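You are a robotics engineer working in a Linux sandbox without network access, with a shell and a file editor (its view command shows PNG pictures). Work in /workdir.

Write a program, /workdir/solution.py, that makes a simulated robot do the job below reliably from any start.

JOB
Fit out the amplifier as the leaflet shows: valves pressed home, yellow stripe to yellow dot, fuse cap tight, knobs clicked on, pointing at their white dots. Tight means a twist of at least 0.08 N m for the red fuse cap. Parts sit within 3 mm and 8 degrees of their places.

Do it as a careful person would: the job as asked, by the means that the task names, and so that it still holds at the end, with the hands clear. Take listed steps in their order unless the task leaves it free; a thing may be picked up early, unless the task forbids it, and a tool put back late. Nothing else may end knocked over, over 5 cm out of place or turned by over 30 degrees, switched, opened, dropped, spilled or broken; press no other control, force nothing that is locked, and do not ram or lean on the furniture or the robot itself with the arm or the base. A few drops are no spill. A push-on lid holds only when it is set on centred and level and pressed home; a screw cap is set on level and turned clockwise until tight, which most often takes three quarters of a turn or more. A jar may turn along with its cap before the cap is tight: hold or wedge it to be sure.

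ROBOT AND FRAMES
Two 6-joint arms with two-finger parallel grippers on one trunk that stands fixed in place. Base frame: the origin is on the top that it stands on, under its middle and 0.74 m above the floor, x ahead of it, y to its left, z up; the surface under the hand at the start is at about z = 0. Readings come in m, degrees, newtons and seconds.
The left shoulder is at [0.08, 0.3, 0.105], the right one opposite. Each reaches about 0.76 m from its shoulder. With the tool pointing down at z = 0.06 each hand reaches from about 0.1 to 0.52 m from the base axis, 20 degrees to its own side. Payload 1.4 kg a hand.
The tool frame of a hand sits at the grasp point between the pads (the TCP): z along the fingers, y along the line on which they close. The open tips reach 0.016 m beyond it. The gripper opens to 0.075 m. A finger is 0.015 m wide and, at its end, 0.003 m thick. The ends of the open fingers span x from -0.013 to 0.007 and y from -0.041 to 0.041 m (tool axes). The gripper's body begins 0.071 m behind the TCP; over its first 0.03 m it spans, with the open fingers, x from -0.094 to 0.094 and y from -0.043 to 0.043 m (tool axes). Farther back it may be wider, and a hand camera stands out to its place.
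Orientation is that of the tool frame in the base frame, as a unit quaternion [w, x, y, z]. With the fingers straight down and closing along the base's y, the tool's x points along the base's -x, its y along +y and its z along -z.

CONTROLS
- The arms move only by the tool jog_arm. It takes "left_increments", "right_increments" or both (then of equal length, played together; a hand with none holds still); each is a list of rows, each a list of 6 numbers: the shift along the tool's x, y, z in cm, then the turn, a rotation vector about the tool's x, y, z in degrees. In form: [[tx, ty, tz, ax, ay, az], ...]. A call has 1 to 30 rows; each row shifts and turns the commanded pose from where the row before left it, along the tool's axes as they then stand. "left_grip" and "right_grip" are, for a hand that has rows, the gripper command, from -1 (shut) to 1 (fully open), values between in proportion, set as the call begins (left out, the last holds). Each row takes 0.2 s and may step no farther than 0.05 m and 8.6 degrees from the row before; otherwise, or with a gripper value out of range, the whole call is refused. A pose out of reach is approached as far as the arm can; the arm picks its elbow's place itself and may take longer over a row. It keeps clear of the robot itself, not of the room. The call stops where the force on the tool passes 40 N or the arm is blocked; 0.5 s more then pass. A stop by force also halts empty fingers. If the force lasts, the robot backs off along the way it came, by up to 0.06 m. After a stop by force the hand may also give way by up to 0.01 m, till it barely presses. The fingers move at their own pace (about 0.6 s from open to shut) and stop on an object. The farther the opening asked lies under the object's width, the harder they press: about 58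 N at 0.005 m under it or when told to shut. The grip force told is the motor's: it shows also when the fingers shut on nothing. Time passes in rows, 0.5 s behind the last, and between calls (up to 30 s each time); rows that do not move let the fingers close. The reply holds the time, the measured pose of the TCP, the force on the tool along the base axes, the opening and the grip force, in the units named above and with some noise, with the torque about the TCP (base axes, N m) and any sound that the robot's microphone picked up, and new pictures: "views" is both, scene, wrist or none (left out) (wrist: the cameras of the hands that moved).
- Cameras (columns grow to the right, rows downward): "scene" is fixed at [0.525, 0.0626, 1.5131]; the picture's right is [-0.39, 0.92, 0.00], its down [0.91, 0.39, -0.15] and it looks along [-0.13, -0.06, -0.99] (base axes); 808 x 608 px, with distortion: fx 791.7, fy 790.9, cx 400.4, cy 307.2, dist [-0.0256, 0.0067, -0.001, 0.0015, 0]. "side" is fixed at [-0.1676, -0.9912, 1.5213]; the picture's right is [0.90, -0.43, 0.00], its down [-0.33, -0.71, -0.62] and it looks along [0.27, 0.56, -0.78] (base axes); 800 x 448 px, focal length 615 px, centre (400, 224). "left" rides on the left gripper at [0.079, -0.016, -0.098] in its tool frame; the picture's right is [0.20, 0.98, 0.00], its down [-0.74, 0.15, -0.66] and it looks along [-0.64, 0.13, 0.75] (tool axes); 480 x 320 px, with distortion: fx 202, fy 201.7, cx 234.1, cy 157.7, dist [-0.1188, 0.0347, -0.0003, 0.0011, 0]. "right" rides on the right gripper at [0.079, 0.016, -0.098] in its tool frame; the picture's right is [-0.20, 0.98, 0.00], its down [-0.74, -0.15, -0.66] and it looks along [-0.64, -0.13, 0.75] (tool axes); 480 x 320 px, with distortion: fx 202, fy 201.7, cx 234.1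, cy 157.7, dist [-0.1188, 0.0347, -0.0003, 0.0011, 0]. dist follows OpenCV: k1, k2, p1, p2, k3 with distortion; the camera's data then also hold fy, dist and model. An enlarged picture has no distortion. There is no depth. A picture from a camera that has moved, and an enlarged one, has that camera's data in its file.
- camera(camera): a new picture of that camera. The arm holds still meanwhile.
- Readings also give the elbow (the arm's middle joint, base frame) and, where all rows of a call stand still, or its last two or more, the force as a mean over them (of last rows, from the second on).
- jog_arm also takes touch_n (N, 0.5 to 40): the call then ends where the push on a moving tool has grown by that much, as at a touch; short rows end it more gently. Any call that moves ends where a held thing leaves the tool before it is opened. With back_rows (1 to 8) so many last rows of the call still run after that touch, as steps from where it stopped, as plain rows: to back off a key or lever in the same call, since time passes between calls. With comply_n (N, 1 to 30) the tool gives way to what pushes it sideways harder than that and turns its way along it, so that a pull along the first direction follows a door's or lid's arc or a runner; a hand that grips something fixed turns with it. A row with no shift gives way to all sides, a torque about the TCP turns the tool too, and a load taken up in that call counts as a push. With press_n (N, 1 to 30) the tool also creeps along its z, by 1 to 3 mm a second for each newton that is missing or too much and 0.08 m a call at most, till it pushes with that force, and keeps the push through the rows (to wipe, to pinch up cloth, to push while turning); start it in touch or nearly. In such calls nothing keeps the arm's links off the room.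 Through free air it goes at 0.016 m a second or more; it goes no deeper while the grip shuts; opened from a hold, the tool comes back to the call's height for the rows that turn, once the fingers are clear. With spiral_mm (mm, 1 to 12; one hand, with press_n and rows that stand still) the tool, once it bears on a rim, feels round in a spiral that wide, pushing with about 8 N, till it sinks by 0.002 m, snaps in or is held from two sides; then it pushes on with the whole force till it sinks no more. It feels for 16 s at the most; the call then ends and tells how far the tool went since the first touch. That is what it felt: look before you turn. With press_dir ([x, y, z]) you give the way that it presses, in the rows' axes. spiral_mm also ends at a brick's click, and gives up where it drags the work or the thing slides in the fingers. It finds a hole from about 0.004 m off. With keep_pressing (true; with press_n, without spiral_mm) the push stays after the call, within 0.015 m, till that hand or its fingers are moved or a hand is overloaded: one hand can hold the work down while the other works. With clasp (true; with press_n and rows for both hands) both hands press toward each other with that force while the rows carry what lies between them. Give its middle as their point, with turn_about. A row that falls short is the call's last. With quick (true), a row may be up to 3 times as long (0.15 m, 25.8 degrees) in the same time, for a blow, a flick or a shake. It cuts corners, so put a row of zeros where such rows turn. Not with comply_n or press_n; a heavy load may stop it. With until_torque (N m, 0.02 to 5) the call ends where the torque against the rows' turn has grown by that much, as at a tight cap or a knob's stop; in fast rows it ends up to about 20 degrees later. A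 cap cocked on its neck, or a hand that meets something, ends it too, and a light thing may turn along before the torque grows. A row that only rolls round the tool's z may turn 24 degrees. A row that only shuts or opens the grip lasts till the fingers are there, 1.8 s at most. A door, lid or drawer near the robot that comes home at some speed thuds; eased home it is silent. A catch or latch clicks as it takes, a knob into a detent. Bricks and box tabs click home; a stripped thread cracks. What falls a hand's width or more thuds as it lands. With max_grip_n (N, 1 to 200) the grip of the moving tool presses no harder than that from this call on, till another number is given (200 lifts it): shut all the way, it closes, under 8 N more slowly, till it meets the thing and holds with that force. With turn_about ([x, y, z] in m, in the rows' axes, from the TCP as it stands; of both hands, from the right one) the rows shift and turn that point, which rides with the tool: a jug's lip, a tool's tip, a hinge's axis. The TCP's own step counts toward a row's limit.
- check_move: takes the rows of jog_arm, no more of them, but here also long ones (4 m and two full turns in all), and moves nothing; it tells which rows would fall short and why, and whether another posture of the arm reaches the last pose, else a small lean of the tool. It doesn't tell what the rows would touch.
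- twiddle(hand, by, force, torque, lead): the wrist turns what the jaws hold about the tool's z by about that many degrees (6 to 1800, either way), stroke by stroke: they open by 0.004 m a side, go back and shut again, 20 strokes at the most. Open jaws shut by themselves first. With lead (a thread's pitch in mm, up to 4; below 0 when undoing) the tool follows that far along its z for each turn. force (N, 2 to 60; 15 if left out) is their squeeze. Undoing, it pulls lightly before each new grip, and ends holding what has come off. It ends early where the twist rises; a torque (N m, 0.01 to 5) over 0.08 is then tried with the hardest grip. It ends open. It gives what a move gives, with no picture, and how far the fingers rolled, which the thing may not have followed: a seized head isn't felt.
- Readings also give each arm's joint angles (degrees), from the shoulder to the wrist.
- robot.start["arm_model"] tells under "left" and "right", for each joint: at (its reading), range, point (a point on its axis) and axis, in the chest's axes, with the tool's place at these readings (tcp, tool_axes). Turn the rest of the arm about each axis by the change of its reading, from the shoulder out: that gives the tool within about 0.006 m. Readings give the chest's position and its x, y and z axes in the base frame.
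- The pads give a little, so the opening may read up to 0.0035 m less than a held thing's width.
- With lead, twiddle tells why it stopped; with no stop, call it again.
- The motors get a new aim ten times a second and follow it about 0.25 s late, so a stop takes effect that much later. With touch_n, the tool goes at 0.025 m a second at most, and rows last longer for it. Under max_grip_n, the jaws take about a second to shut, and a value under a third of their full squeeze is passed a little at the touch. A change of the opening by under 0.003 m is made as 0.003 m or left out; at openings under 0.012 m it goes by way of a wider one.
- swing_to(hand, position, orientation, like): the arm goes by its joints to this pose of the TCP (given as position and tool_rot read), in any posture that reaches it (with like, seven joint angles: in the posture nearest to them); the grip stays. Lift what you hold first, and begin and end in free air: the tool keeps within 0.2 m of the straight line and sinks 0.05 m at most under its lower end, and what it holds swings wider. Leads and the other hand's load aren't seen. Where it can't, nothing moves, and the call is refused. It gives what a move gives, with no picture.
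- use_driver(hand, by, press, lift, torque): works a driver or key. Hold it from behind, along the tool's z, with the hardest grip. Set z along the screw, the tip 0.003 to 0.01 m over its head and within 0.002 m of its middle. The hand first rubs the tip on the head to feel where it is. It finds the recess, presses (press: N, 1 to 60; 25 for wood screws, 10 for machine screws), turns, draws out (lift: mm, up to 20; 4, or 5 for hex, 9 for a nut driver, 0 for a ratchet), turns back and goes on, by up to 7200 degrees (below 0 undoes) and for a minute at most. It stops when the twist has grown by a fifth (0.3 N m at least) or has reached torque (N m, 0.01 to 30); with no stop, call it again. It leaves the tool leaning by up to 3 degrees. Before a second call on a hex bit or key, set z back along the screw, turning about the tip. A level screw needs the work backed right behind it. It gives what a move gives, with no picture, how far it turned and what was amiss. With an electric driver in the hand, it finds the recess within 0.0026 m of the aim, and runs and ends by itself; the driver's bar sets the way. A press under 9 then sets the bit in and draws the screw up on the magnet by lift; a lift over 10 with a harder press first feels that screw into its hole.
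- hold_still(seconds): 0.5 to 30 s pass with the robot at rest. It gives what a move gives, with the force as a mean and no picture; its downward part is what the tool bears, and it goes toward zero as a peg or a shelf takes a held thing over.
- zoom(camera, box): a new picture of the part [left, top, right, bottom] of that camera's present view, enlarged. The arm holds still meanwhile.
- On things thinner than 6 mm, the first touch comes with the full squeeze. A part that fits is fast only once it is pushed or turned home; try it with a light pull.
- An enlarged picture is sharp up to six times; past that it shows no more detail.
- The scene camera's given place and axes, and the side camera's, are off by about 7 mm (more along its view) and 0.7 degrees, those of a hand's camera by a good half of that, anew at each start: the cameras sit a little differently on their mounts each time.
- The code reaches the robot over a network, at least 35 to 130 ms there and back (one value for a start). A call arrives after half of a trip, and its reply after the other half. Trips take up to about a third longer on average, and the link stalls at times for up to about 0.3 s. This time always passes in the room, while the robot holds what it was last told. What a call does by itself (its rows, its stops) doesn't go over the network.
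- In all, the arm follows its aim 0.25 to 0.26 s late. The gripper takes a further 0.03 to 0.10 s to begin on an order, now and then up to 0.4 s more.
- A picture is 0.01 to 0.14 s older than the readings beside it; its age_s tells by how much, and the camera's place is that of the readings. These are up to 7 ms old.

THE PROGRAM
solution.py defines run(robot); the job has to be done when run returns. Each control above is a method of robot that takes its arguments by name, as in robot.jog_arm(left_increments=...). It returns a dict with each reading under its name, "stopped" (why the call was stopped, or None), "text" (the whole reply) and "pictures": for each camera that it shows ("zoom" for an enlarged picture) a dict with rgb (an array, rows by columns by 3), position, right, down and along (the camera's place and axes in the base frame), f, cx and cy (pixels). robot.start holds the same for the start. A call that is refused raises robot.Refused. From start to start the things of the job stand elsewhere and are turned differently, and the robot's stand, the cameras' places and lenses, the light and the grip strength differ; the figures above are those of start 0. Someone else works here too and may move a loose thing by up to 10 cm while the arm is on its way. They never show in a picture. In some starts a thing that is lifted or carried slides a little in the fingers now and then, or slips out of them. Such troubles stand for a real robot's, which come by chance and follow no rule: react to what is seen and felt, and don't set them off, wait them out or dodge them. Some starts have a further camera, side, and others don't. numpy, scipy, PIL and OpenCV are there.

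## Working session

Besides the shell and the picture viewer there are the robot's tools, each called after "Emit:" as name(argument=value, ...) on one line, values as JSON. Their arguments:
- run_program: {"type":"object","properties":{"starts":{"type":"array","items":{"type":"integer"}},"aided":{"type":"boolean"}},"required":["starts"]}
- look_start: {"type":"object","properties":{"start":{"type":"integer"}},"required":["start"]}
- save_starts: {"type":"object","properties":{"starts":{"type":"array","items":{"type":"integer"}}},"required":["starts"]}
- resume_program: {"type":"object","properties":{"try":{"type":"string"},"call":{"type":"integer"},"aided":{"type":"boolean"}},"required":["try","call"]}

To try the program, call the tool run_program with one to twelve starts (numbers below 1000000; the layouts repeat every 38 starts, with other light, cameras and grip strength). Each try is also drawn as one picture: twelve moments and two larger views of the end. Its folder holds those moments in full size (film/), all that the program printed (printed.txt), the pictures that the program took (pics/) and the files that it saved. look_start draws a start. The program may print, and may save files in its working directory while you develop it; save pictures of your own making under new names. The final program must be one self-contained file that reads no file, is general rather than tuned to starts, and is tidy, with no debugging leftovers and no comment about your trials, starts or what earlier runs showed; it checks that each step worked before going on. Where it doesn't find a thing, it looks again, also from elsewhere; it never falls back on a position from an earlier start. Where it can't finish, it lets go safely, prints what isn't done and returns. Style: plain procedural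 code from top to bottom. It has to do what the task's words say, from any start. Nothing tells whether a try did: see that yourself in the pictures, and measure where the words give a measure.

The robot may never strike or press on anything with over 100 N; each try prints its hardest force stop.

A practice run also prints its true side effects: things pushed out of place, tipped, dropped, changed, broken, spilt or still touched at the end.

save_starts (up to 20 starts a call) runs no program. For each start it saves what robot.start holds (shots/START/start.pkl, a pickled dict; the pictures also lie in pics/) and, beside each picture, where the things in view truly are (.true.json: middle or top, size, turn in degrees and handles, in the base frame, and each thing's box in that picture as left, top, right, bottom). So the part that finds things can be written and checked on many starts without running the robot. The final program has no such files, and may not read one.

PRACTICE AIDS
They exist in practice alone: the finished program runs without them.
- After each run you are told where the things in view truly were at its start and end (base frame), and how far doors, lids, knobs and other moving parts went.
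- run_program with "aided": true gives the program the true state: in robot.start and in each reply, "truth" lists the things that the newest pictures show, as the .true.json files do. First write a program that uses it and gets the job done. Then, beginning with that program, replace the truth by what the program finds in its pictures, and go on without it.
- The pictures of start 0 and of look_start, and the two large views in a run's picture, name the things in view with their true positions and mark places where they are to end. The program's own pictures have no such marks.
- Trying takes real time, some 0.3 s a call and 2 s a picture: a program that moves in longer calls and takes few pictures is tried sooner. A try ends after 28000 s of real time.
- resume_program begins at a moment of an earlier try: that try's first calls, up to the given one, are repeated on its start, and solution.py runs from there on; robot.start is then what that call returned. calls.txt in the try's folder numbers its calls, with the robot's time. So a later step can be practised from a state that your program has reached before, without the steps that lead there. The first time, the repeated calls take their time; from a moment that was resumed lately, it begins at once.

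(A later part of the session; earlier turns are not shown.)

```bash
cd /workdir && cat src/f_finding.py
```

```text
# ---------------------------------------------------------------- finding things

# Ranges of log brightness, log red over green and log green over blue, against the table's grey.
COLOURS = {
    "dull": ((-9, 0.1), (-0.25, 0.42), (-0.25, 0.42)),
    "red": ((-9, 9), (0.75, 9), (-0.3, 0.5)),
    "brown": ((-1.8, -0.2), (0.37, 0.85), (0.2, 0.85)),
    "wood": ((-1.3, 0.4), (0.12, 0.5), (0.2, 0.7)),
    "cream": ((-0.2, 9), (0.0, 0.2), (0.05, 0.24)),
    "yellow": ((-1.5, 9), (-0.15, 0.45), (0.65, 9)),
    "plain": ((-9, 9), (-0.2, 0.16), (-0.2, 0.14)),
}
# Coloured stretches of each part in mm: from and to which height, radius, and by which radius the colour has ended.
PATCHES = {
    "tall": [("black", 2, 19.5, 15.7, 21), ("glassy", 26, 86, 14, 23)],
    "short": [("red", 2, 19.5, 15.7, 21), ("glassy", 26, 54, 13, 22)],
    "fat": [("brown", 2, 19.5, 15.7, 21), ("glassy", 26, 96, 15, 30)],
    "can": [("spot", 79, 79, 4.5, 12)],
    "knob": [("cream", 3, 16, 12, 18)],
    "cap": [("red", 3, 23, 12.5, 19)],
}
STOCK = {"large block": 1, "small block": 1, "tall": 4, "fat": 1, "short": 2, "can": 2, "fuse": 1, "cap": 1, "knob": 3}
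WORK_AREA = lattice(np.arange(0, 0.72, 0.003), np.arange(-0.78, 0.78, 0.003), [0])
LEANS = {"tall": (92, 25), "short": (97, 30), "fat": (98, 83, 25)}


def coloured(view, colour):
    """How much each pixel of a view has a colour, from 0 to 1."""
    if not view.colours:
        logs = np.log(cv2.GaussianBlur(view.rgb, (0, 0), 0.6) + 12)
        table = sample(view, WORK_AREA[::23], logs)
        table = table[np.isfinite(table[:, 0])]
        table = table if len(table) > 30 else logs[::6, ::6].reshape(-1, 3)
        table = table[np.ptp(table, axis=1) <= max(0.4, np.percentile(np.ptp(table, axis=1), 10))]
        grey = np.median(table[table.mean(1) >= np.percentile(table.mean(1), 30)], 0)
        for width in (0.1, 0.06, 0.04):
            off = table - grey
            grey += np.average(off, 0, np.exp(-(np.ptp(off, axis=1) / width) ** 2 - (off.mean(1) / 0.3) ** 2) + 1e-12)
        logs -= grey.astype(np.float32)
        light = logs.mean(2)
        view.colours["tints"] = light, logs[..., 0] - logs[..., 1], logs[..., 1] - logs[..., 2]
        width = max(3 * MM * view.f / view.pose[2, 3] * -view.pose[2, 2], 1.2)
        grain = cv2.GaussianBlur(np.abs(light - cv2.GaussianBlur(light, (0, 0), width)), (0, 0), width)
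        view.colours["glassy"] = np.clip(grain / 0.1 - 0.2, 0, 1) * coloured(view, "dull")
        view.colours["black"] = np.clip(-light / 0.9 - 0.25, 0, 1) * coloured(view, "dull")
        view.colours["spot"] = np.clip((cv2.GaussianBlur(light, (0, 0), 3 * width) - light) / 0.15 - 0.3, 0, 1)
        raised = cv2.morphologyEx(light, cv2.MORPH_TOPHAT, np.ones((int(6 * width) * 2 + 1,) * 2))
        view.colours["table"] = coloured(view, "plain") * ((raised < 0.2) | (light < 0.1))
        for base in ("black", "brown", "red"):  # closed over the stripe and over highlights
            view.colours[base] = cv2.morphologyEx(coloured(view, base), cv2.MORPH_CLOSE, np.ones((int(width) * 2 + 3,) * 2))
    if colour not in view.colours:
        ranges = zip(view.colours["tints"], COLOURS[colour], (0.3, 0.06, 0.05))
        view.colours[colour] = np.prod([np.clip(np.minimum(tint - low, high - tint) / soft + 0.5, 0, 1)
                                        for tint, (low, high), soft in ranges], 0)
    return view.colours[colour]


def share(view, colour, points):
    """The share of each set of points (..., m, 3) that falls on a colour."""
    return np.nan_to_num(sample(view, points, coloured(view, colour))).mean(-1)


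def rings(radius, heights, count=12):
    angles, z = lattice(np.arange(count) * 2 * np.pi / count, heights).T
    return np.c_[radius * np.cos(angles), radius * np.sin(angles), z] * MM


def probes(kind, pose):
    """For each colour of a thing, points in its frame that show it and points round about that do not."""
    if kind in HOLES:
        half, along = SOLIDS[kind][0][1], (-0.8, -0.4, 0, 0.4, 0.8)
        edge = np.vstack([lattice(along, (-1, 1), [0]), lattice((-1, 1), along, [0])])
        return [("wood", edge * (half - 5 * MM) + BLOCK_TOP * UP, edge * (half + 8 * MM) + BLOCK_TOP * UP)]
    found = []
    for colour, bottom, top, radius, beyond in PATCHES[kind]:
        level = rings(1, [0]) / MM @ pose[:3, :3]
        outside = (level * beyond + np.outer((top + bottom) / 2 + (top - bottom) * 0.3 * level[:, 2], UP)) * MM
        inside = rings(0.7 * radius, np.linspace(bottom + 1, top - 1, 3 + int((top - bottom) / 20)), 6)
        found.append((colour, inside, outside[np.abs(level[:, 2]) < 0.8]))
    return found


def contrast(view, kind, poses):
    """How well the colours of a thing stand out at each of some poses that lean alike, up to 1."""
    scores = [share(view, colour, carry(poses, inside)) * (1 - 0.8 * share(view, colour, carry(poses, outside)))
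              for colour, inside, outside in probes(kind, poses[0])]
    return np.prod(scores, 0) ** (1 / len(scores))


def resting(kind, tilt):
    """The pose of a thing that rests at a tilt on the plane z = 0, its middle over the origin."""
    if not tilt:
        return np.eye(4)
    pose = turn(1, tilt) @ shift(-HEIGHT[kind] / 2 * UP)
    profile = np.array([(radius, 0, z) for z0, r0, z1, r1, _ in SIDES[kind] for z, radius in ((z0, r0), (z1, r1))]
                       + [(radius, 0, z) for z, radius, _ in RIMS[kind]]) * MM
    return lifted(pose, -carry(pose, profile)[:, 2].min())


def ground(points):
    """Height of the table, a block or the chassis under each point."""
    heights = np.zeros(len(points))
    for item in S.things:
        if item.kind == "chassis" or item.kind in HOLES:
            over = (np.abs(carry(inverse(item.pose), points)[:, :2]) < SOLIDS[item.kind][0][1][:2]).all(1)
            heights[over] = PLATE if item is S.chassis else BLOCK_TOP
    return heights


def guesses(view, kind, tilt, places):
    """Poses at a tilt at which a picture's colours suggest a thing, the best first."""
    rest, block, things = resting(kind, tilt), kind in HOLES, solid_things() + fixed_things()
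    colour, inside, _ = probes(kind, rest)[0]
    key = carry(rest, inside.mean(0))
    steep = 0 < tilt < 60 * DEG
    spots = places + np.outer(0 if block or steep else ground(places), UP)
    spots = spots[share(view, colour, spots[:, None] + key[2] * UP + rings(22 if block else 3, [0], 5)) > 0.4]
    spots = spots[in_sight(view, spots + key[2] * UP, things)]
    inner, outer = (spots[:, None] + key[2] * UP + rings(radius, [0]) for radius in ((22, 110) if block else (3, 30)))
    merit = share(view, colour, inner) * (1 - share(view, colour, outer)) ** 0.5
    spots = spots[np.argsort(-merit)[:min((merit > 0.3).sum(), 3000)]]
    angles = np.arange(0, 180, 4) if block else np.arange(0, 360, 9) if tilt else np.zeros(1)
    poses = (shift(spots) @ turn(2, angles * DEG)[:, None] @ shift(-key * [1, 1, 0]) @ rest).reshape(-1, 4, 4)
    scores = contrast(view, kind, poses) if len(poses) else np.zeros(0)
    poses, kept = poses[np.argsort(-scores)[:min((scores > 0.25).sum(), 20000)]], []
    depth = overlap(kind, poses, things)
    poses = poses[(depth < 8 * MM) & ((depth > -9 * MM) | (not steep))]  # a steep valve leans on something
    while len(poses) and len(kept) < (4 if block else 4 + STOCK[kind] * (10 if tilt > 1 else 3)):
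        kept.append(poses[0])
        ends = carry(inverse(poses[0]) @ poses, np.outer([0, HEIGHT[kind]], UP))
        poses = poses[length((ends - ends[0]) * [1, 1, 0.7]).max(1) > (0.02 if block else 0.014)]
    return kept


def solid_things(*spared):
    spared = [getattr(item, "stands_for", item) for item in spared]
    return [item for item in S.things if item.kind != "clutter" and not any(item is other for other in spared)]


def refit(item, views, spread, height=0.0):
    """Fit a resting thing to pictures; returns how well its edges and its colour agree with them.

    It keeps its height and lean unless a doubt of the `height` is given.
    """
    axis, tipped = item.pose[:3, 2], lean(item.pose) > 10 * DEG
    frame = shift(middle(item)) @ turn(2, np.arctan2(axis[1], axis[0]))
    swivel = spread / 0.1 if item.kind in HOLES else 2 * spread / HEIGHT[item.kind] * tipped
    tipping = 0.75 * swivel * tipped * (height > 0)
    doubt = np.maximum([spread * (1 + tipped), spread, height, tipping * (lean(item.pose) < 1), tipping, swivel], 1e-6)
    item.pose, edges = fit_outline(item, views, frame, doubt, solid_things(item))
    return edges * np.clip(0.6 + 0.7 * colour_match(item, views), 0, 1)


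def settle(item, views, spread, height=0.0):
    """Refit a thing from several starts round about and keep the best."""
    offsets = np.vstack([np.zeros(3), rings(3 * spread / MM, [0], 6)])
    trials = [thing(item.kind, shift(offset) @ item.pose, stands_for=item) for offset in offsets]
    scores = [refit(trial, views, spread, height) for trial in trials]
    item.pose = trials[np.argmax(scores)].pose
    return refit(item, views, 1.5 * MM, height)


def slack(item):
    """The doubt of a loose thing's height: none if it stands, some if it lies and may lean on something."""
    return 1.2 * MM * (lean(item.pose) > 10 * DEG)


def colour_match(item, views):
    """The share of a thing's visible face that has its main colour."""
    if item.kind == "fuse":
        return 1.0
    colour, points, _ = probes(item.kind, item.pose)[0]
    inward = points
    if item.kind not in HOLES:
        _, bottom, top, radius, _ = PATCHES[item.kind][0]
        points, inward = (rings(radius + extra, np.linspace(bottom, top, 5), 24) for extra in (0.5, -0.8))
    points, inward = carry(item.pose, points), carry(item.pose, inward)
    values = np.concatenate([sample(view, inward, coloured(view, colour))
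                             [facing(view, points, item) & in_sight(view, points, solid_things(item))] for view in views])
    return np.nansum(values) / (np.isfinite(values).sum() + 2)


def overlap(kind, poses, things):
    """How deep a thing at one or more poses reaches into any of these things."""
    axis = carry(poses, np.outer(np.linspace(0.2, 0.8, 5) * HEIGHT[kind], UP))
    return -gap(axis, 0.8 * SOLIDS[kind][0][2], things, -1.0, 0.01)


def closer(views, item):
    """A view that shows a thing well: one of these, or a new enlarged one, which is added."""
    points = around(corners(item), 8 * MM)
    for view in views[1:]:
        if (np.abs(project(view, points) / view.size - 0.5) < 0.5).all():
            return view
    if in_sight(views[0], points).any():
        views.append(look(views[0].camera, around(np.round(middle(item), 1), 0.17 if views[0].camera == "scene" else 0.12)))
    return views[-1]


def candidates(view, kind, tilts):
    """Things of a kind that may be in a view."""
    blocks = [item for item in S.things if item.kind in HOLES]
    if kind == "fuse":
        return [thing(kind, item.pose @ shift(FUSE_HOLE - 14 * MM * UP)) for item in blocks if item.kind == "small block"]
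    places = WORK_AREA[::2 if kind in HOLES else 1]
    poses = [pose for tilt in tilts for pose in guesses(view, kind, tilt * DEG, places)]
    if kind == "small block":
        hole = HOLES[kind] + rings(9, [0])
        poses = [min(pose, pose @ turn(2, np.pi), key=lambda p: share(view, "wood", carry(p, hole))) for pose in poses]
    if kind == "tall":  # dark all over, so that its ends are easily mistaken
        poses += [pose @ shift(0.078 * UP) @ turn(0, np.pi) for pose in poses if lean(pose) > 60 * DEG]
    return [thing(kind, pose) for pose in poses]


def holes():
    return [item.pose @ shift(hole) for item in S.things if item.kind in HOLES for hole in HOLES[item.kind]]


def best_valve(pose, views, spread):
    """The kind of valve that best explains the pictures at a pose, and its score."""
    trials = [thing(kind, pose) for kind in VALVES]
    scores = [refit(trial, views, spread) + 0.08 * (missing(trial.kind) > 0) for trial in trials]
    return trials[np.argmax(scores)], max(scores)


def find_in_holes(views):
    """Add the valves that cover holes of the blocks."""
    found = []
    for hole in holes():
        rim, view = carry(hole, rings(13, [0.5], 24)), closer(views, thing("short", hole))
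        if share(view, "wood", rim) < 0.6:
            found.append(best_valve(hole, [view], 1.5 * MM))
    for item, score in sorted(found, key=lambda entry: -entry[1]):
        rim = carry(item.pose, rings(13, [0.5], 24))
        if score > 0.25 and overlap(item.kind, item.pose, solid_things()) < 3 * MM and in_sight(views[0], rim, solid_things()).mean() > 0.3:
            item.score = score  # dev
            S.things.append(item)


def missing(kind):
    return max(STOCK[kind] - sum(item.kind == kind for item in S.things), 0)


def find(views, kinds, needed, steep=False):
    """Add what these views show of the things that are missing, if asked also valves that lean steeply."""
    found = []
    for kind in filter(missing, kinds):
        for item in candidates(views[0], kind, [tilt for tilt in LEANS.get(kind, [0]) if steep or not 0 < tilt < 60]):
            view = closer(views, item)
            score = refit(item, [view], 3 * MM, slack(item))
            known = any(other.kind == kind and length(middle(other) - middle(item)) < 4 * MM and best > score
                        for best, other in found)
            known |= any(other.kind == kind and length(middle(other) - middle(item)) < 0.015 for other in S.ghosts)
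            if score > 0.4 and not known:
                found.append((settle(item, [view], 3 * MM, slack(item)), item))
    for score, item in sorted(found, key=lambda entry: -entry[0]):
        if score > needed and missing(item.kind) and (item.kind == "fuse" or overlap(item.kind, item.pose, solid_things()) < 3 * MM):
            item.score = score  # dev
            S.things.append(item)


def map_clutter(view):
    """Map what stands on the table besides the job's own things."""
    origin = shift([0, -0.8, 0])
    shape = np.rint(2 * SOLIDS["clutter"][0][1][:2] / CELL).astype(int)
    cells = carry(origin, lattice(np.arange(shape[0]), np.arange(shape[1]), [0]) * CELL)
    taken = np.all([sample(view, cells + z * UP, coloured(view, "table")) < 0.5 for z in (0.006, 0.018)], 0)
    for z in (0.002, 0.018):
        steps = toward_eye(view, cells[taken] + z * UP)
        taken[taken] = (gap(steps, 0.0, solid_things() + fixed_things(), -1.0, 0.01) > 4 * MM) & in_sight(view, cells[taken] + z * UP)
    taken = ndimage.binary_closing(ndimage.binary_opening(taken.reshape(shape), np.ones((3, 3))), np.ones((19, 19)))
    distance = (ndimage.distance_transform_edt(~taken) - ndimage.distance_transform_edt(taken)) * CELL
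    S.things = solid_things() + [thing("clutter", origin, map=distance)]


def measure_spin(item, views, needed=0.35):
    """Turn a valve or knob about its axis so that its stripe or pointer lies toward +x; False if none shows."""
    angles = np.arange(0, 360, 1.5) * DEG
    knob = item.kind == "knob"
    line = (lattice(np.linspace(4, 11, 8), [0], [17.8]) if knob else lattice([16.2], [0], np.linspace(2, 19, 8))) * MM
    points = carry(item.pose @ turn(2, angles), line).reshape(-1, 3)
    total, weight = np.zeros(len(angles)), np.zeros(len(angles))
    for view in views:
        normals = np.tile(item.pose[:3, 2], (len(points), 1)) if knob else np.repeat(
            (item.pose @ turn(2, angles))[:, :3, 0], len(line), 0)
        square = np.maximum((normals * unit(view.pose[:3, 3] - points)).sum(1) + 0.1, 0)
        square = (square * in_sight(view, points, solid_things(item))).reshape(len(angles), -1)
        logs = np.log(np.nan_to_num(sample(view, points)) + 15).reshape(len(angles), -1, 3)
        shade = -logs.mean(2) if knob else logs[..., 1] - logs[..., 2]
        if square.any():
            total += (square * (shade - np.median(shade[square > 0]))).sum(1)
            weight += square.sum(1)
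    profile = ndimage.gaussian_filter1d(total / (weight + 0.3), 2, mode="wrap")
    offsets = wrap(angles - angles[profile.argmax()])
    crest = np.maximum(profile - 0.4 * profile.max(), 0) * (np.abs(offsets) < 20 * DEG)
    item.profile = profile.max()  # dev
    if profile.max() < needed:
        return False
    item.pose = item.pose @ turn(2, angles[profile.argmax()] + np.average(offsets, weights=crest))
    return True
```

```bash
cd /workdir && cat src/g_planning.py src/h_survey.py
```

```text
# ---------------------------------------------------------------- choosing grips and places

# Ways to grip each part: at which height, how far toward the fingertips, how wide it is there (mm), and a cost.
GRIPS = {"tall": [(38, 7, 29, 0), (52, 7, 29, 0), (66, 7, 29, 0), (52, 11.5, 29, 1), (11, 11.5, 32, 1)],
         "short": [(38, 7, 28, 0), (38, 11.5, 28, 1), (11, 11.5, 32, 1)],
         "fat": [(58, 5, 44, 0), (58, 11, 44, 1), (11, 11.5, 32, 1.5)],
         "can": [(52, 7, 39, 0), (67, 7, 39, 0)],
         "fuse": [(28, 11, 6, 0)], "cap": [(19, 9, 26, 0)], "knob": [(12, 9, 24, 0)]}
SQUEEZE = {"tall": 50, "short": 50, "fat": 50, "can": 11, "fuse": 18, "cap": 25, "knob": 50}  # N
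STEPS = 36
SPINS = np.arange(STEPS) * 2 * np.pi / STEPS
TILTS = np.array([0, 10, 20, 32, 45, 56, 67, 78, 90, 105, 120, 135, 148]) * DEG
MARKED = VALVES + ("knob",)  # parts whose spin matters
FINGERTIP = 17.5 * MM * UP
# How far above its seat a part first touches the chassis, and where else it may catch on the way down (mm).
LEDGES = {"tall": (13,), "short": (13,), "fat": (13,), "can": (72, 35, 14), "fuse": (18,), "cap": (17, 7), "knob": (12,)}


def grip_families(kind):
    """For each way to grip a part: tool poses in its frame by azimuth and tilt, the width, and the cost."""
    families = []
    for height, depth, width, cost in GRIPS[kind]:
        grips = shift(height * MM * UP) @ turn(1, np.pi + np.r_[TILTS, -TILTS[1:]]) @ shift(-depth * MM * UP)
        balls = np.vstack([finger_balls((width + 1) * MM), body_balls("left")])
        grips = grips[(solid_distance(SOLIDS[kind], carry(grips, balls[:, :3])) > balls[:, 3]).all(1)]
        families.append((turn(2, SPINS)[:, None] @ grips, width * MM, cost))
    return families


def backed_off(hand, kind, poses, grips):
    """Tool poses from which open fingers slide straight onto a part; pitched outward where the wrist needs it."""
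    down, across = np.maximum(-grips[..., 2, 2], 1e-3), np.maximum(length(grips[..., :2, 2]), 1e-3)
    over_top = (HEIGHT[kind] + 10 * MM + 6 * MM * across - carry(grips, FINGERTIP)[..., 2]) / down
    distance = np.minimum(over_top, (GRIPS[kind][0][2] / 2 + 12) * MM / across + 10 * MM)
    plain = poses @ grips @ shift(np.multiply.outer(-distance, UP))
    tip = carry(plain, FINGERTIP)
    pivot = shift(tip) @ turn(2, np.arctan2(*(tip - shoulder(hand)).T[1::-1]).T)
    pitched = pivot @ turn(1, -12 * DEG) @ inverse(pivot) @ plain
    return np.where((joints_for(hand, plain)[1] > 5 * DEG)[..., None, None], plain, pitched)


def grip_costs(hand, item, poses, grips, rise, opening):
    """How awkward it is to take or leave a part at poses with grips; infinite where it cannot be done.

    The part has to `rise` straight up, and the fingers need room to stand at an `opening`.
    """
    poses, grips = np.broadcast_arrays(poses, grips)
    tools = poses @ grips
    costs, able = np.full(tools.shape[:-2], np.inf), nominal_joints(hand, tools)[1] & (tools[..., 2, 2] < 0.3)
    able &= (carry(tools, body_balls(hand)[:, :3])[..., 2] > 0.01).all(-1)
    tools, backed = tools[able], backed_off(hand, item.kind, poses[able], grips[able])
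    joints, room = joints_for(hand, np.stack([tools, backed, lifted(tools, rise)]))
    room = np.minimum(room, 82 * DEG - np.abs(joints[..., 4])).min(0)
    free = np.where((room > 2.5 * DEG) & (np.ptp(joints, axis=0).max(-1) < 50 * DEG), np.inf, 0.0)
    things = [other for other in S.things if other is not item] + arm_things(OTHER[hand], parked(OTHER[hand]))
    for along in (0.0, 1.0, 0.5):
        left = free > MM
        rows = joints[0][left] + along * (joints[1][left] - joints[0][left])
        free[left] = np.minimum(free[left], clearance(hand, rows, finger_balls(opening), things, 0.012) - 3 * MM * along)
    found = np.maximum(1.5 - room / (7 * DEG), 0) ** 2 + np.maximum(1.6 - free / (5 * MM), 0) ** 2
    for failed in S.shunned:
        apart = length((tools - failed)[..., :3, 3]) / 0.02 + length((tools - failed)[..., :3, 2]) / 0.4
        found += 4 * np.exp(-apart ** 2)
    costs[able] = np.where(free > MM, found, np.inf)
    return costs


def leaving_costs(hand, item, sites, grips, width):
    """Costs, by site, spin and grip, of setting a part down; the first site is its seat in the amplifier."""
    tilt = np.arccos(np.clip(-grips[..., 2, 2], -1, 1))
    costs = []
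    for number, site in enumerate(sites):
        poses = site @ turn(2, SPINS) if grips.ndim == 2 else site
        rise = (7 + LEDGES[item.kind][0]) * MM if number == 0 else 0.02
        slant = tilt / (30 * DEG) if number == 0 else tilt / (90 * DEG) * (lean(site) < 1)
        costs.append(grip_costs(hand, item, poses, grips, rise, width + 8 * MM) + slant ** 2)
    return np.array(costs)


def table_spots(item, count):
    """Free places on the table, spread out, the nearest to the amplifier first."""
    spots = lattice(np.arange(0.16, 0.5, 0.02), np.arange(-0.5, 0.5, 0.02), [0])
    room = gap(spots[:, None] + 0.02 * UP, 0.0, [other for other in S.things if other is not item] + fixed_things(), -1.0, 0.1)
    spots = spots[room > 0.035 + HEIGHT[item.kind] / 2]
    merit, chosen = -length(spots - S.chassis.pose[:3, 3]) - np.abs(spots[:, 1]), []
    while len(chosen) < count and np.isfinite(merit).any():
        chosen.append(spots[merit.argmax()])
        merit[length(spots - chosen[-1]) < 0.07] = -np.inf
    return chosen


def resting_sites(item, choice):
    """Poses in which a part may be set down on its way: none, upright ones, or also lying ones."""
    sites = []
    if choice > 0 and item.kind in VALVES:
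        others = [other for other in solid_things(item) if other.kind not in HOLES]
        sites += [hole for hole in holes() if overlap("can", hole, others) < 0]
    elif choice > 0 and item.kind == "fuse":
        sites += [block.pose @ shift(FUSE_HOLE - 14 * MM * UP) for block in S.things if block.kind == "small block"]
    elif choice > 0:
        sites += [shift(spot) for spot in table_spots(item, 6)]
    if choice > 1:
        lying = resting(item.kind, LEANS[item.kind][0] * DEG if item.kind in VALVES else np.pi / 2)
        sites += [shift(spot) @ turn(2, angle) @ lying for spot in table_spots(item, 5) for angle in SPINS[::6]]
    return sites


def prospects(item, seat, choice):
    """Sites for a part, the cost from each site and spin to the seat, and that from each grip of each hand."""
    sites = [seat] + resting_sites(item, choice)
    costs = np.concatenate([np.stack([leaving_costs(hand, item, sites, grips, width) + cost / 2 for hand in SIDE], 1)
                            for grips, width, cost in grip_families(item.kind)], -1).astype(np.float32)
    spun = np.stack([np.roll(costs, -k, 2) for k in range(STEPS)], 1)  # site, spin, hand, azimuth, tilt
    remaining = np.full((len(sites), STEPS), np.inf, np.float32)
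    remaining[0, :1 if item.kind in MARKED else STEPS] = 0
    for _ in range(4):
        holding = (spun + remaining[..., None, None, None]).min((0, 1))
        remaining[1:] = 3 + (spun[1:] + holding).min((2, 3, 4))
    if item.kind in MARKED and not item.spun:
        remaining = np.minimum(remaining, 40).mean(1, keepdims=True) + np.zeros(STEPS)
        remaining[0] = np.inf
    return sites, remaining, (spun + remaining[..., None, None, None]).min((0, 1))


def plan(item, seat):
    """The first grip on the cheapest way to a part's seat, with set-downs and new grips where needed."""
    families, plays = grip_families(item.kind), (7 * MM, 3.5 * MM)
    taking = np.array([[np.hstack([grip_costs(hand, item, item.pose, grips, 0.022, width + 2 * play) + cost / 2
                                   for grips, width, cost in families]) + (play < 5 * MM) for hand in SIDE]
                       for play in plays])
    if not np.isfinite(taking).any():
        return None
    for choice in range(3):
        sites, remaining, holding = prospects(item, seat, choice)
        total = taking + holding
        if total.min() < taking.min() + 4 + 6 * choice:
            break
    play, hand, azimuth, tilt = np.unravel_index(total.argmin(), total.shape)
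    grip, width = [(grip, width) for grips, width, _ in families for grip in grips[azimuth]][tilt]
    route = SimpleNamespace(cost=total.min(), item=item, hand=list(SIDE)[hand], grip=grip, width=width,
                            opening=width + 2 * plays[play], seat=seat, sites=sites, remaining=remaining)
    return route if np.isfinite(route.cost) else None


def choose_place(route, seating):
    """The best pose in which to leave the part as it is now held, and whether that is its seat."""
    grip = inverse(S.arm[route.hand].hold)
    for choice in (1, 2, None):
        total = leaving_costs(route.hand, route.item, route.sites, grip, route.width)
        total += np.vstack([route.remaining[:1] if seating else np.full((1, STEPS), np.inf), np.minimum(route.remaining[1:], 99)])
        site, spin = np.unravel_index(total.argmin(), total.shape)
        if total.min() < (99 if choice else np.inf):
            return route.sites[site] @ turn(2, SPINS[spin]), site == 0
        if choice:
            route.sites, route.remaining, _ = prospects(route.item, route.seat, choice)
    raise Setback(f"there is no place for the {NAMES[route.item.kind]}")


NAMES = {"tall": "tall valve", "short": "short valve", "fat": "fat valve", "can": "screening can", "fuse": "fuse",
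         "cap": "fuse cap", "knob": "knob"}


def seats():
    """The parts' kinds and seats, in the chassis frame, in the order of the leaflet's steps."""
    valves = zip(["tall"] * 4 + ["fat"] + ["short"] * 2, shift(SOCKETS) @ turn(2, -np.pi / 2))
    cans = [("can", shift([x, y, PLATE])) for x, y, _ in SOCKETS[5:]]
    fuse = [("fuse", shift(HOLDER - 18 * MM * UP)), ("cap", shift(HOLDER - 7 * MM * UP))]
    knobs = [("knob", shift(shaft - 12 * MM * UP) @ turn(2, np.pi / 2)) for shaft in SHAFTS]
    return list(valves) + cans + fuse + knobs


# ---------------------------------------------------------------- taking stock

PARTS = [kind for kind in STOCK if kind not in HOLES]


def close_look(hand, item):
    return look(hand, around(corners(item), 8 * MM))


def forget(item):
    S.things = [other for other in S.things if other is not item]


def refute(item):
    """Forget a thing that was never there, and do not find it there again."""
    forget(item)
    S.ghosts.append(item)


def lookouts(target, distances, flattest):
    """A hand, the nearer if it can, and safe joint readings from which its camera sees a point."""
    for hand in sorted(SIDE, key=lambda hand: length(target - shoulder(hand))):
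        choices, balls = viewpoints(hand, target, distances, flattest, 6000), load_balls(hand)
        choices = choices[lowest(hand, choices, balls) > HEADROOM][:300]
        choices = choices[clearance(hand, choices, balls, S.things + arm_things(OTHER[hand], parked(OTHER[hand]))) > 0.03]
        if len(choices) > 5:
            park(OTHER[hand])
            return hand, choices
    return None, None


def inspect(item):
    """Look at a part from side after side till its kind, pose and mark are known; forget it if it is not there."""
    hand, choices = lookouts(middle(item), (0.2, 0.32), 65 * DEG)
    if not hand:
        return refute(item)
    band = carry(item.pose, rings(SOLIDS[item.kind][0][2] / MM + 2, [11 if item.kind in VALVES else 17], 24))
    rays = unit(hand_camera(hand, choices)[:, None, :3, 3] - band)
    steps = band[:, None] + rays[:, :, None] * np.geomspace(3 * MM, 0.12, 12)[:, None]
    shown = np.maximum((rays * unit(band - band.mean(0))).sum(-1), 0) ** 0.5
    shown *= gap(steps, 0.0, solid_things(item), 0.0, 0.0) > -MM
    if item.spun and item.kind in VALVES:
        shown[:, 0] *= 8  # the stripe should be there
    views, seen, tipped = [], np.zeros(len(band)), lean(item.pose) > 10 * DEG
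    marked = item.kind not in MARKED
    while len(views) < (2 if tipped else 1 if marked else 4):
        best = (np.maximum(shown - seen, 0).sum(1) - 0.7 * length(choices - S.arm[hand].aim)).argmax()
        seen = np.maximum(seen, shown[best])
        travel(hand, choices[best])
        views.append(look(hand, around(corners(item), 0.02)))
        kinds = VALVES if item.kind in VALVES and not tipped else [item.kind]
        trials = [thing(kind, item.pose, stands_for=item) for kind in kinds]
        scores = [refit(trial, views, 2 * MM, slack(item) * (len(views) > 1)) for trial in trials]
        item.kind, item.pose = kinds[np.argmax(scores)], trials[np.argmax(scores)].pose
        score = max(scores) if max(scores) > 0.6 else settle(item, views, 2.5 * MM, slack(item))
        marked = item.kind not in MARKED or measure_spin(item, views, 0.35 if tipped or len(views) > 2 else 0.6)
    item.checked, item.spun = True, marked
    log('inspect', item.kind, len(views), [round(v, 2) for v in scores], round(score, 2), 'spun', item.spun, getattr(item, 'profile', 0), versus(item, views[-1]))  # dev
    if score < 0.3:
        refute(item)


def scan(views):
    """Add the missing things that these views show."""
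    find(views, HOLES, 0.4)
    find(views, PARTS, 0.5)
    if any(map(missing, VALVES)):
        find_in_holes(views)
    find(views, PARTS, 0.38, steep=True)
    log('scan', views[0].camera, ' '.join('%s%d' % (item.kind[:2], 100 * getattr(item, 'score', 0)) for item in S.things if item.kind in PARTS and not item.checked), 'missing', [kind for kind in STOCK if missing(kind)])  # dev


def inspect_new():
    for item in sorted((item for item in S.things if item.kind in PARTS and not item.checked), key=lambda item: -item.pose[1, 3]):
        inspect(item)


def overview(swing=125):
    """Take stock with the scene camera, the arms out of the way, and look closely at what is new; returns the view."""
    for hand in SIDE:
        park(hand, swing)
    views = [look("scene")]
    for item in solid_things():
        if item.kind in STOCK and not item.home and in_sight(views[0], corners(item), solid_things(item)).mean() > 0.5:
            trial = thing(item.kind, item.pose, stands_for=item)
            score = refit(trial, [closer(views, item)], 1.5 * MM)
            if score < 0.3 or length(middle(trial) - middle(item)) > 6 * MM:
                log('gone', item.kind, round(score, 2), length(middle(trial) - middle(item)) * 1000, versus(item))  # dev
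                forget(item)
    scan(views)
    if swing == 125:
        map_clutter(views[0])
    inspect_new()
    return views[0]


def survey(kinds=tuple(STOCK)):
    """Take stock; while things of these kinds are missing, look again from elsewhere."""
    view = overview()
    if any(map(missing, kinds)):
        overview(50)
    spots = lattice(np.arange(0.08, 0.66, 0.18), np.arange(-0.6, 0.65, 0.2), [0.02])
    hidden = [1 - in_sight(view, spot + rings(60, [0]), solid_things() + fixed_things()).mean() for spot in spots]
    for spot in spots[np.argsort(length(spots - S.chassis.pose[:3, 3]) - hidden)]:
        hand, choices = lookouts(spot, (0.3, 0.4), 45 * DEG) if any(map(missing, kinds)) else (None, None)
        if hand:
            travel(hand, choices[length(choices - S.arm[hand].aim).argmin()])
            scan([look(hand)])
            inspect_new()
    S.ghosts = S.ghosts if not any(map(missing, kinds)) else []
    map_clutter(view)
```

```bash
cd /workdir && cat src/i_handling.py src/y_setup.py src/z_run.py
```

```text
# ---------------------------------------------------------------- taking and leaving parts

def held_pose(hand):
    return tool(hand) @ S.arm[hand].hold


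def measure_hold(hand):
    """Look how the part sits in the fingers.

    The picture tells little of depth, so the part keeps the height at which it was gripped unless it has plainly slid.
    """
    arm, item = S.arm[hand], S.arm[hand].held
    item.pose = held_pose(hand)
    view = close_look(hand, item)
    frame = tool_at(hand, view.joints)
    item.pose, level = frame @ arm.gripped, frame @ turn(1, arm.upward)
    firm, slid = (fit_outline(item, [view], level, np.array(doubt) * np.repeat([MM, DEG], 3))
                  for doubt in ((1.5, 0.7, 0.05, 1, 2, 1), (4, 0.7, 4, 1, 9, 1)))
    moved = length(middle(thing(item.kind, slid[0])) - middle(thing(item.kind, firm[0])))
    has_slid = slid[1] > firm[1] + (0.02 if moved > 5 * MM else 0.1)
    item.pose, score = slid if has_slid else firm
    log('hold', round(firm[1], 2), round(slid[1], 2), 'apart %.1f' % (moved * 1000), 'SLID' * bool(has_slid), 'moved', (inverse(frame) @ item.pose - arm.gripped)[:3, 3] * 1000, to_vector(inverse(frame) @ item.pose @ inverse(arm.gripped))[3:] / DEG, 'w %.1f' % (arm.opening * 1000), versus(item, view))  # dev
    if score < 0.25:
        raise Setback(f"the {NAMES[item.kind]} does not show between the fingers")
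    before = item.pose  # dev
    if item.kind in MARKED and measure_spin(item, [view], 0.7 if item.spun else 0.35):
        log('  spin', item.profile, to_vector(inverse(before) @ item.pose)[5] / DEG)  # dev
        item.spun = True
    arm.hold = inverse(frame) @ item.pose
    if has_slid:
        arm.gripped = arm.hold
    arm.gripped = arm.gripped @ turn(2, heading(inverse(arm.gripped) @ arm.hold))


def reach_for(hand, item, grip, opening):
    """Bring the open fingers round a part, after a last look at it."""
    park(OTHER[hand])
    if opening < S.arm[hand].asked:
        set_jaws(hand, opening)
    travel(hand, joints_for(hand, backed_off(hand, item.kind, item.pose, grip))[0])
    set_jaws(hand, opening)
    expected, view = middle(item), close_look(hand, item)
    score = settle(item, [view], 1.5 * MM)
    log('reach', item.kind, hand, round(score, 2), (middle(item) - expected) * 1000, versus(item, view))  # dev
    if score < 0.3 or length(middle(item) - expected) > 8 * MM:
        raise Setback(f"the {NAMES[item.kind]} is not where it was")
    ready, grasp = backed_off(hand, item.kind, item.pose, grip), item.pose @ grip
    for pose in [ready] + list(between(ready, grasp, 0.02)):
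        glide(hand, pose)
        miss = steer(hand, pose, FINGERTIP / 2, 1 * MM)
        if miss > 3 * MM:
            S.shunned.append(grasp)
            raise Setback(f"something is in the fingers' way, {miss / MM:.0f} mm off")


def shut(hand, kind, width):
    """Close the fingers on a part and check that they hold it."""
    arm, opening = S.arm[hand], S.arm[hand].asked
    set_jaws(hand, 0.0, SQUEEZE[kind])
    send(hand, [arm.aim] * 2)
    if not max(width - 6 * MM, 2 * MM) < arm.opening < width + 4 * MM:
        log('  shut at', arm.opening * 1000)  # dev
        S.shunned.append(tool(hand))
        set_jaws(hand, opening)
        raise Setback(f"the fingers did not close on the {NAMES[kind]}")


def pick_up(route):
    hand, item, arm = route.hand, route.item, S.arm[route.hand]
    item.checked = False
    reach_for(hand, item, route.grip, route.opening)
    shut(hand, item.kind, route.width)
    arm.held, arm.hold = item, inverse(route.grip)
    arm.hold[[0, 2], 3] = (inverse(tool(hand)) @ item.pose)[[0, 2], 3]
    arm.gripped, arm.upward = arm.hold, np.arctan2(*tool(hand)[2, [0, 2]])
    arm.refuge, arm.route = lifted(tool(hand), 0.022), route
    glide(hand, arm.refuge)
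    measure_hold(hand)


def hover(hand, pose):
    """Bring the held part to a pose, and note how far the joints' aim has to lead them for that."""
    arm, target = S.arm[hand], pose @ inverse(S.arm[hand].hold)
    glide(hand, target)
    steer(hand, target, arm.hold[:3, 3])
    arm.bias = arm.aim - joints_for(hand, target)[0]


def aim_for(hand, pose, force=0.0):
    """The joint aim with which the held part, held up at a pose, presses down with a force."""
    arm = S.arm[hand]
    return bearing(hand, pose @ inverse(arm.hold), arm.hold[:3, 3], force) + arm.bias


def offset(hand, pose):
    return (held_pose(hand) - pose)[:3, 3]


def tap(hand, pose, depth, first=()):
    """Lower the held part lightly from just over a pose to some depth under it."""
    send(hand, [*first] + [aim_for(hand, lifted(pose, 4 * MM))] * 2 + [aim_for(hand, lifted(pose, -depth), 4)] * 2, 0.12)


def feel_height(hand, goal, ledge):
    """Touch down beside the socket's hole to learn how low the valve truly hangs."""
    arm, beside = S.arm[hand], shift(8 * MM * goal[:3, 0]) @ lifted(goal, ledge)
    hover(hand, lifted(beside, 6 * MM))
    tap(hand, beside, 3 * MM)
    error = offset(hand, beside)[2] + 0.5 * MM
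    log('  felt', offset(hand, beside) * 1000, S.reply[hand + '_force'])  # dev
    send(hand, [aim_for(hand, lifted(beside, error + 5 * MM))], 0.12)
    if error > -4.5 * MM:
        arm.gripped = arm.hold = arm.hold @ shift(-error * UP)


def seek(hand, goal, ledge, depth):
    """Tap round about, at the likeliest place first, till the held part sinks some depth past a ledge.

    Returns the goal, moved sideways to where the part went in.
    """
    hover(hand, lifted(goal, ledge + 4 * MM))
    places = lattice(*[np.arange(-7, 7.1, 0.5) * MM] * 2, [0])
    odds = (1 + (length(places) / (2.5 * MM)) ** 2) ** -2.5
    near = np.exp(-(length(places[:, None] - places) / (1.5 * MM)) ** 4)
    drift, aims = np.zeros(3), []
    for _ in range(20):
        target = places[(near @ odds).argmax()]
        tap(hand, shift(target - drift) @ lifted(goal, ledge), depth, aims)
        reached = offset(hand, goal) * [1, 1, 0]
        log('  tap', round(ledge * 1000), target[:2] * 1000, offset(hand, goal) * 1000, S.reply[hand + '_force'])  # dev
        if offset(hand, goal)[2] < ledge - depth:
            return shift(reached) @ goal
        drift += 0.4 * (reached - target)
        odds *= 1 - 0.8 * np.exp(-(length(places - reached) / (1.5 * MM)) ** 4)
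        aims = [aim_for(hand, shift(reached) @ lifted(goal, ledge + 5 * MM))]
    send(hand, aims, 0.12)
    raise Setback(f"the {NAMES[S.arm[hand].held.kind]} does not go in")


def sink(hand, goal, height, force):
    """Press the held part lightly toward a height over its goal; returns the height that it gets to."""
    send(hand, [aim_for(hand, lifted(goal, height), force)] * 2, 0.12)
    log('  sink', round(height * 1000), force, offset(hand, goal) * 1000, S.reply[hand + '_force'], S.reply.get('heard', ''))  # dev
    return offset(hand, goal)[2]


def relax(hand):
    send(hand, [S.arm[hand].joints] * 2, 0.3)


def find_key(hand, goal):
    """Turn a valve to and fro till the key of its spigot drops into the slot; returns the goal so turned."""
    for angle in (0, 6, -6, -12, 12, 18, 24, -18, -24, -30, 30):
        turned = goal @ turn(2, angle * DEG)
        if sink(hand, turned, 5 * MM, 9) < 6.8 * MM:
            return turned
    S.arm[hand].held.spun = False
    raise Setback("the valve's key does not find its slot")


def press_home(hand, goal):
    """Push a valve or a knob in, harder if need be, till it snaps home."""
    free, S.clicked = offset(hand, goal)[2], False
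    for force in (20, 25, 30):
        try:
            sink(hand, goal, offset(hand, goal)[2], force)
        except Setback as trouble:
            log('  stop', str(trouble)[:100], S.clicked)  # dev
        relax(hand)
        log('  relaxed', offset(hand, goal) * 1000, to_vector(inverse(goal) @ held_pose(hand))[3:] / DEG)  # dev
        if S.clicked or offset(hand, goal)[2] < free - 3 * MM:
            return
    raise Setback(f"the {NAMES[S.arm[hand].held.kind]} does not snap home")


def let_go(hand, opening):
    """Open the fingers and draw them off the part."""
    arm, item = S.arm[hand], S.arm[hand].held
    relax(hand)
    set_jaws(hand, opening)
    arm.held, item.pose = None, held_pose(hand)
    arm.refuge = backed_off(hand, item.kind, item.pose, inverse(arm.hold))
    glide(hand, arm.refuge)


def carry_over(hand, pose, height):
    """Take the held part to some height over a pose, and look again how it is held."""
    log('put', S.arm[hand].held.kind, pose[:3, 3] * 1000, 'lean', round(lean(pose) / DEG), 'tilt', round(np.arccos(-S.arm[hand].hold[2, 2]) / DEG))  # dev
    travel(hand, joints_for(hand, lifted(pose, height) @ inverse(S.arm[hand].hold))[0])
    measure_hold(hand)


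def set_aside(hand, pose, opening):
    """Leave the held part in a hole of a block or on the table."""
    item = S.arm[hand].held
    carry_over(hand, pose, 20 * MM)
    block = next((other for other in S.things if other.kind in HOLES and overlap(item.kind, lifted(pose, -0.02), [other]) > 0), None)
    if block:
        trial, view = thing(block.kind, block.pose, stands_for=block), look(hand)
        score = refit(trial, [view], 1.5 * MM)
        log('  block', round(score, 2), (trial.pose @ inverse(block.pose) @ pose - pose)[:3, 3] * 1000, versus(trial, view))  # dev
        if score > 0.4:
            pose, block.pose = trial.pose @ inverse(block.pose) @ pose, trial.pose
        pose = seek(hand, pose, 13.5 * MM, 6 * MM)
    else:
        hover(hand, lifted(pose, 5 * MM))
    if sink(hand, pose, 0.0, 2.5) > 8 * MM:
        raise Setback(f"the {NAMES[item.kind]} does not go down")
    let_go(hand, opening)
    item.pose = shift((item.pose - pose)[:3, 3] * [1, 1, 0]) @ pose


def insert(hand, seat, opening):
    """Fit the held part into its seat, let go, and check that it is there."""
    item, goal = S.arm[hand].held, seat
    ledges = np.array(LEDGES[item.kind]) * MM
    carry_over(hand, seat, ledges[0] + 7 * MM)
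    if item.kind in VALVES:
        feel_height(hand, seat, ledges[0])
    for ledge in ledges:
        goal = seek(hand, goal, ledge, 3 * MM)
    if item.kind in VALVES:
        goal = find_key(hand, goal)
    elif sink(hand, goal, 0.0, 3) > 4 * MM:
        raise Setback(f"the {NAMES[item.kind]} does not go down")
    if item.kind in MARKED:
        press_home(hand, goal)
    let_go(hand, opening)
    seat = lifted(seat, -4 * MM * (item.kind == "fuse"))
    item.pose, view = seat, close_look(hand, item)
    score = refit(item, [view], 0.7 * MM, 2 * MM)
    spun = item.kind in MARKED and measure_spin(item, [view], 0.7)  # dev
    log('seated', round(score, 2), to_vector(inverse(seat) @ item.pose) * np.repeat([1000, 1 / DEG], 3), spun, versus(item, view))  # dev
    if score < 0.25 or abs(item.pose[2, 3] - seat[2, 3]) > 4 * MM:
        raise Setback(f"the {NAMES[item.kind]} is not in its seat")
    item.pose, item.home, item.checked = seat, True, True


def put_down(route, seating=True):
    pose, seated = choose_place(route, seating)
    (insert if seated else set_aside)(route.hand, pose, route.width + 8 * MM)


def stroke_for(cap):
    """The hand and the longest run of grips through which it can turn the cap clockwise."""
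    grips, width, _ = grip_families("cap")[0]
    runs = []
    for hand in SIDE:
        costs = grip_costs(hand, cap, lifted(cap.pose, -4.5 * MM), grips, 5 * MM, width + 9 * MM)
        for tilt in range(grips.shape[1]):
            for first in range(STEPS):
                azimuths = (first - np.arange(16)) % STEPS
                run = costs[azimuths, tilt]
                for count in range(3, np.isfinite(np.cumsum(run)).sum() + 1):
                    runs.append((np.log(count - 1.5) - 0.3 * run[:count].max() - grips[0, tilt, 2, 2] * 2, hand, grips[azimuths[:count], tilt]))
    if not runs:
        raise Setback("there is no room to turn the fuse cap")
    return max(runs, key=lambda run: run[0])[1:]


def screw_on(cap):
    """Turn the cap, stroke by stroke, till the fingers slip on it."""
    hand, grips = stroke_for(cap)
    arm, width, seat = S.arm[hand], GRIPS["cap"][0][2] * MM, cap.pose
    reach_for(hand, cap, grips[0], width + 9 * MM)
    stroke, lags = 10 * (len(grips) - 1), []
    log('stroke', hand, stroke, 'tilt', np.arccos(-grips[0, 2, 2]) / DEG)  # dev
    for turned in range(0, 2200, stroke):
        heights = seat[2, 3] - np.minimum(turned + 10 * np.arange(len(grips)), 1080) / 360 * 1.5 * MM
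        poses = lifted(cap.pose, heights - cap.pose[2, 3]) @ grips
        joints = joints_for(hand, poses)[0]
        if turned:
            send(hand, list(joints[::-2]) + [joints[0]] * 2, 0.8)
            steer(hand, poses[0], FINGERTIP / 2, 1 * MM)
        shut(hand, "cap", width)
        send(hand, [bearing(hand, pose, FINGERTIP / 2, 2) for pose in [*poses[2:-1:2], poses[-1], poses[-1]]], 0.7)
        lags.append(to_vector(tool(hand) @ inverse(poses[-1]))[5])
        log('  lag', turned + stroke, round(lags[-1] / DEG, 2), S.reply[hand + '_torque'], S.reply[hand + '_grasp_force'], S.reply.get('heard', ''))  # dev
        set_jaws(hand, width + 9 * MM)
        if len(lags) > 3 and min(lags[-2:]) > np.median(lags[:-2]) + 0.8 * DEG:
            break
    glide(hand, backed_off(hand, "cap", cap.pose, grips[-1]))
    cap.pose = lifted(seat, -4.5 * MM)
    view, before = close_look(hand, cap), cap.pose
    score = refit(cap, [view], 0.7 * MM, 2 * MM)
    log('screwed', round(score, 2), (cap.pose - before)[:3, 3] * 1000, versus(cap, view))  # dev
    cap.pose = before


# ---------------------------------------------------------------- the job

def set_up(robot):
    S.robot, S.things, S.shunned, S.ghosts, S.random = robot, [], [], [], np.random.default_rng(0)
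    S.lens, S.clicked = robot.start["pictures"], False
    S.scene_pose = stated_pose(S.lens["scene"])
    S.arm = {hand: SimpleNamespace(errors=USUAL_ERRORS.copy(), sightings=[], held=None, asked=0.075, refuge=None,
                                   mount=inverse(read_pose(robot.start, hand))
                                   @ stated_pose(robot.start["pictures"][hand])) for hand in SIDE}
    take_in(robot.start)
    for arm in S.arm.values():
        arm.aim = arm.joints


def rise(hand):
    """Lift the hand from among the parts at the start and swing it out of the way."""
    aim = S.arm[hand].aim
    pose, swing = link_frames(hand, aim)[6], turn(2, aim[0])
    aims = []
    for share in np.linspace(0.2, 1, 5):
        raised = swing @ turn(1, -35 * DEG * share) @ inverse(swing) @ pose
        raised[:3, 3] = pose[:3, 3] + 0.13 * share * UP
        aims.append(nominal_joints(hand, raised)[0])
    send(hand, aims + [np.r_[aim[0], parked(hand)[1:]], parked(hand), parked(hand)])


def find_chassis():
    """Fix the frame: find the chassis and the leaflet, and locate the scene camera against the chassis."""
    for swing in (125, 90, 60):
        view = look("scene")
        rough, _ = socket_pattern(view, shift([0.4, 0, 0]), 0.4, np.arange(0, 360, 2) * DEG)
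        close = look("scene", corners(thing("chassis", rough)))
        pose = chassis_from(close, rough, 0.03)
        located = pose is not None and locate_camera(close, pose, (0.01, 0.7 * DEG))
        if located:
            S.chassis, S.scene_pose, view.pose = thing("chassis", pose), located[0], located[0]
            S.things = [S.chassis, thing("leaflet", find_leaflet(view))]
            return
        for hand in SIDE:
            park(hand, swing - 30)
    raise Setback("the amplifier is not to be seen")


def draw_back(hand):
    """Get a hand clear after a setback, and put down what it still holds."""
    arm = S.arm[hand]
    if arm.held:
        send(hand, [arm.aim] * 4)
        if arm.opening < max(arm.route.width - 9 * MM, 2 * MM):
            log('LOST', arm.held.kind)  # dev
            forget(arm.held)
            arm.held = None
    if arm.refuge is not None and length((tool(hand) - arm.refuge)[:3, 3]) > 6 * MM:
        refuge, arm.refuge = arm.refuge, None
        glide(hand, refuge)
    if arm.held:
        put_down(arm.route, seating=False)


def next_route(kind, seat):
    """A way to the seat for one of the loose parts of a kind, standing ones first."""
    inspect_new()
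    if missing(kind):
        survey([kind])
    for item in sorted((item for item in S.things if item.kind == kind and not item.home), key=lambda item: lean(item.pose)):
        route = plan(item, seat)
        if route:
            log('=== leg', kind, route.hand, 'cost %.1f' % route.cost, 'at', middle(item) * 100, 'lean', round(lean(item.pose) / DEG), 'tilt', round(np.arccos(-route.grip[2, 2]) / DEG), 'h', round(carry(route.grip, 7 * MM * UP)[2] * 1000), 'open', round(route.opening * 1000), 't', round(S.reply['t']))  # dev
            return route
    log('NO ROUTE', kind)  # dev
    return None


def fit_part(kind, seat):
    """Bring one part of a kind to a seat; False if that does not work out."""
    troubled, item = False, None
    for _ in range(10):
        try:
            checkpoint('leg')  # dev
            if troubled:
                for hand in SIDE:
                    draw_back(hand)
                survey([kind])
                troubled = False
            if not (item and item.home):
                route = next_route(kind, seat)
                if route is None:
                    return False
                item = route.item
                pick_up(route)
                put_down(route)
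            if item.home:
                if kind == "cap":
                    screw_on(item)
                return True
        except Setback as trouble:
            log('SETBACK', str(trouble)[:150])  # dev
            troubled = True
    return False


def prepare():
    for hand in SIDE:
        rise(hand)
    find_chassis()
    for hand in SIDE:
        calibrate(hand)
        park(hand)
    checkpoint('cal')  # dev
    survey()


def work():
    for kind, seat in seats():
        seat = S.chassis.pose @ seat
        if not any(item.home and item.kind == kind and length((item.pose - seat)[:2, 3]) < 5 * MM for item in S.things):
            if not fit_part(kind, seat):
                print("not done:", NAMES[kind])
    for hand in SIDE:
        park(hand)
```

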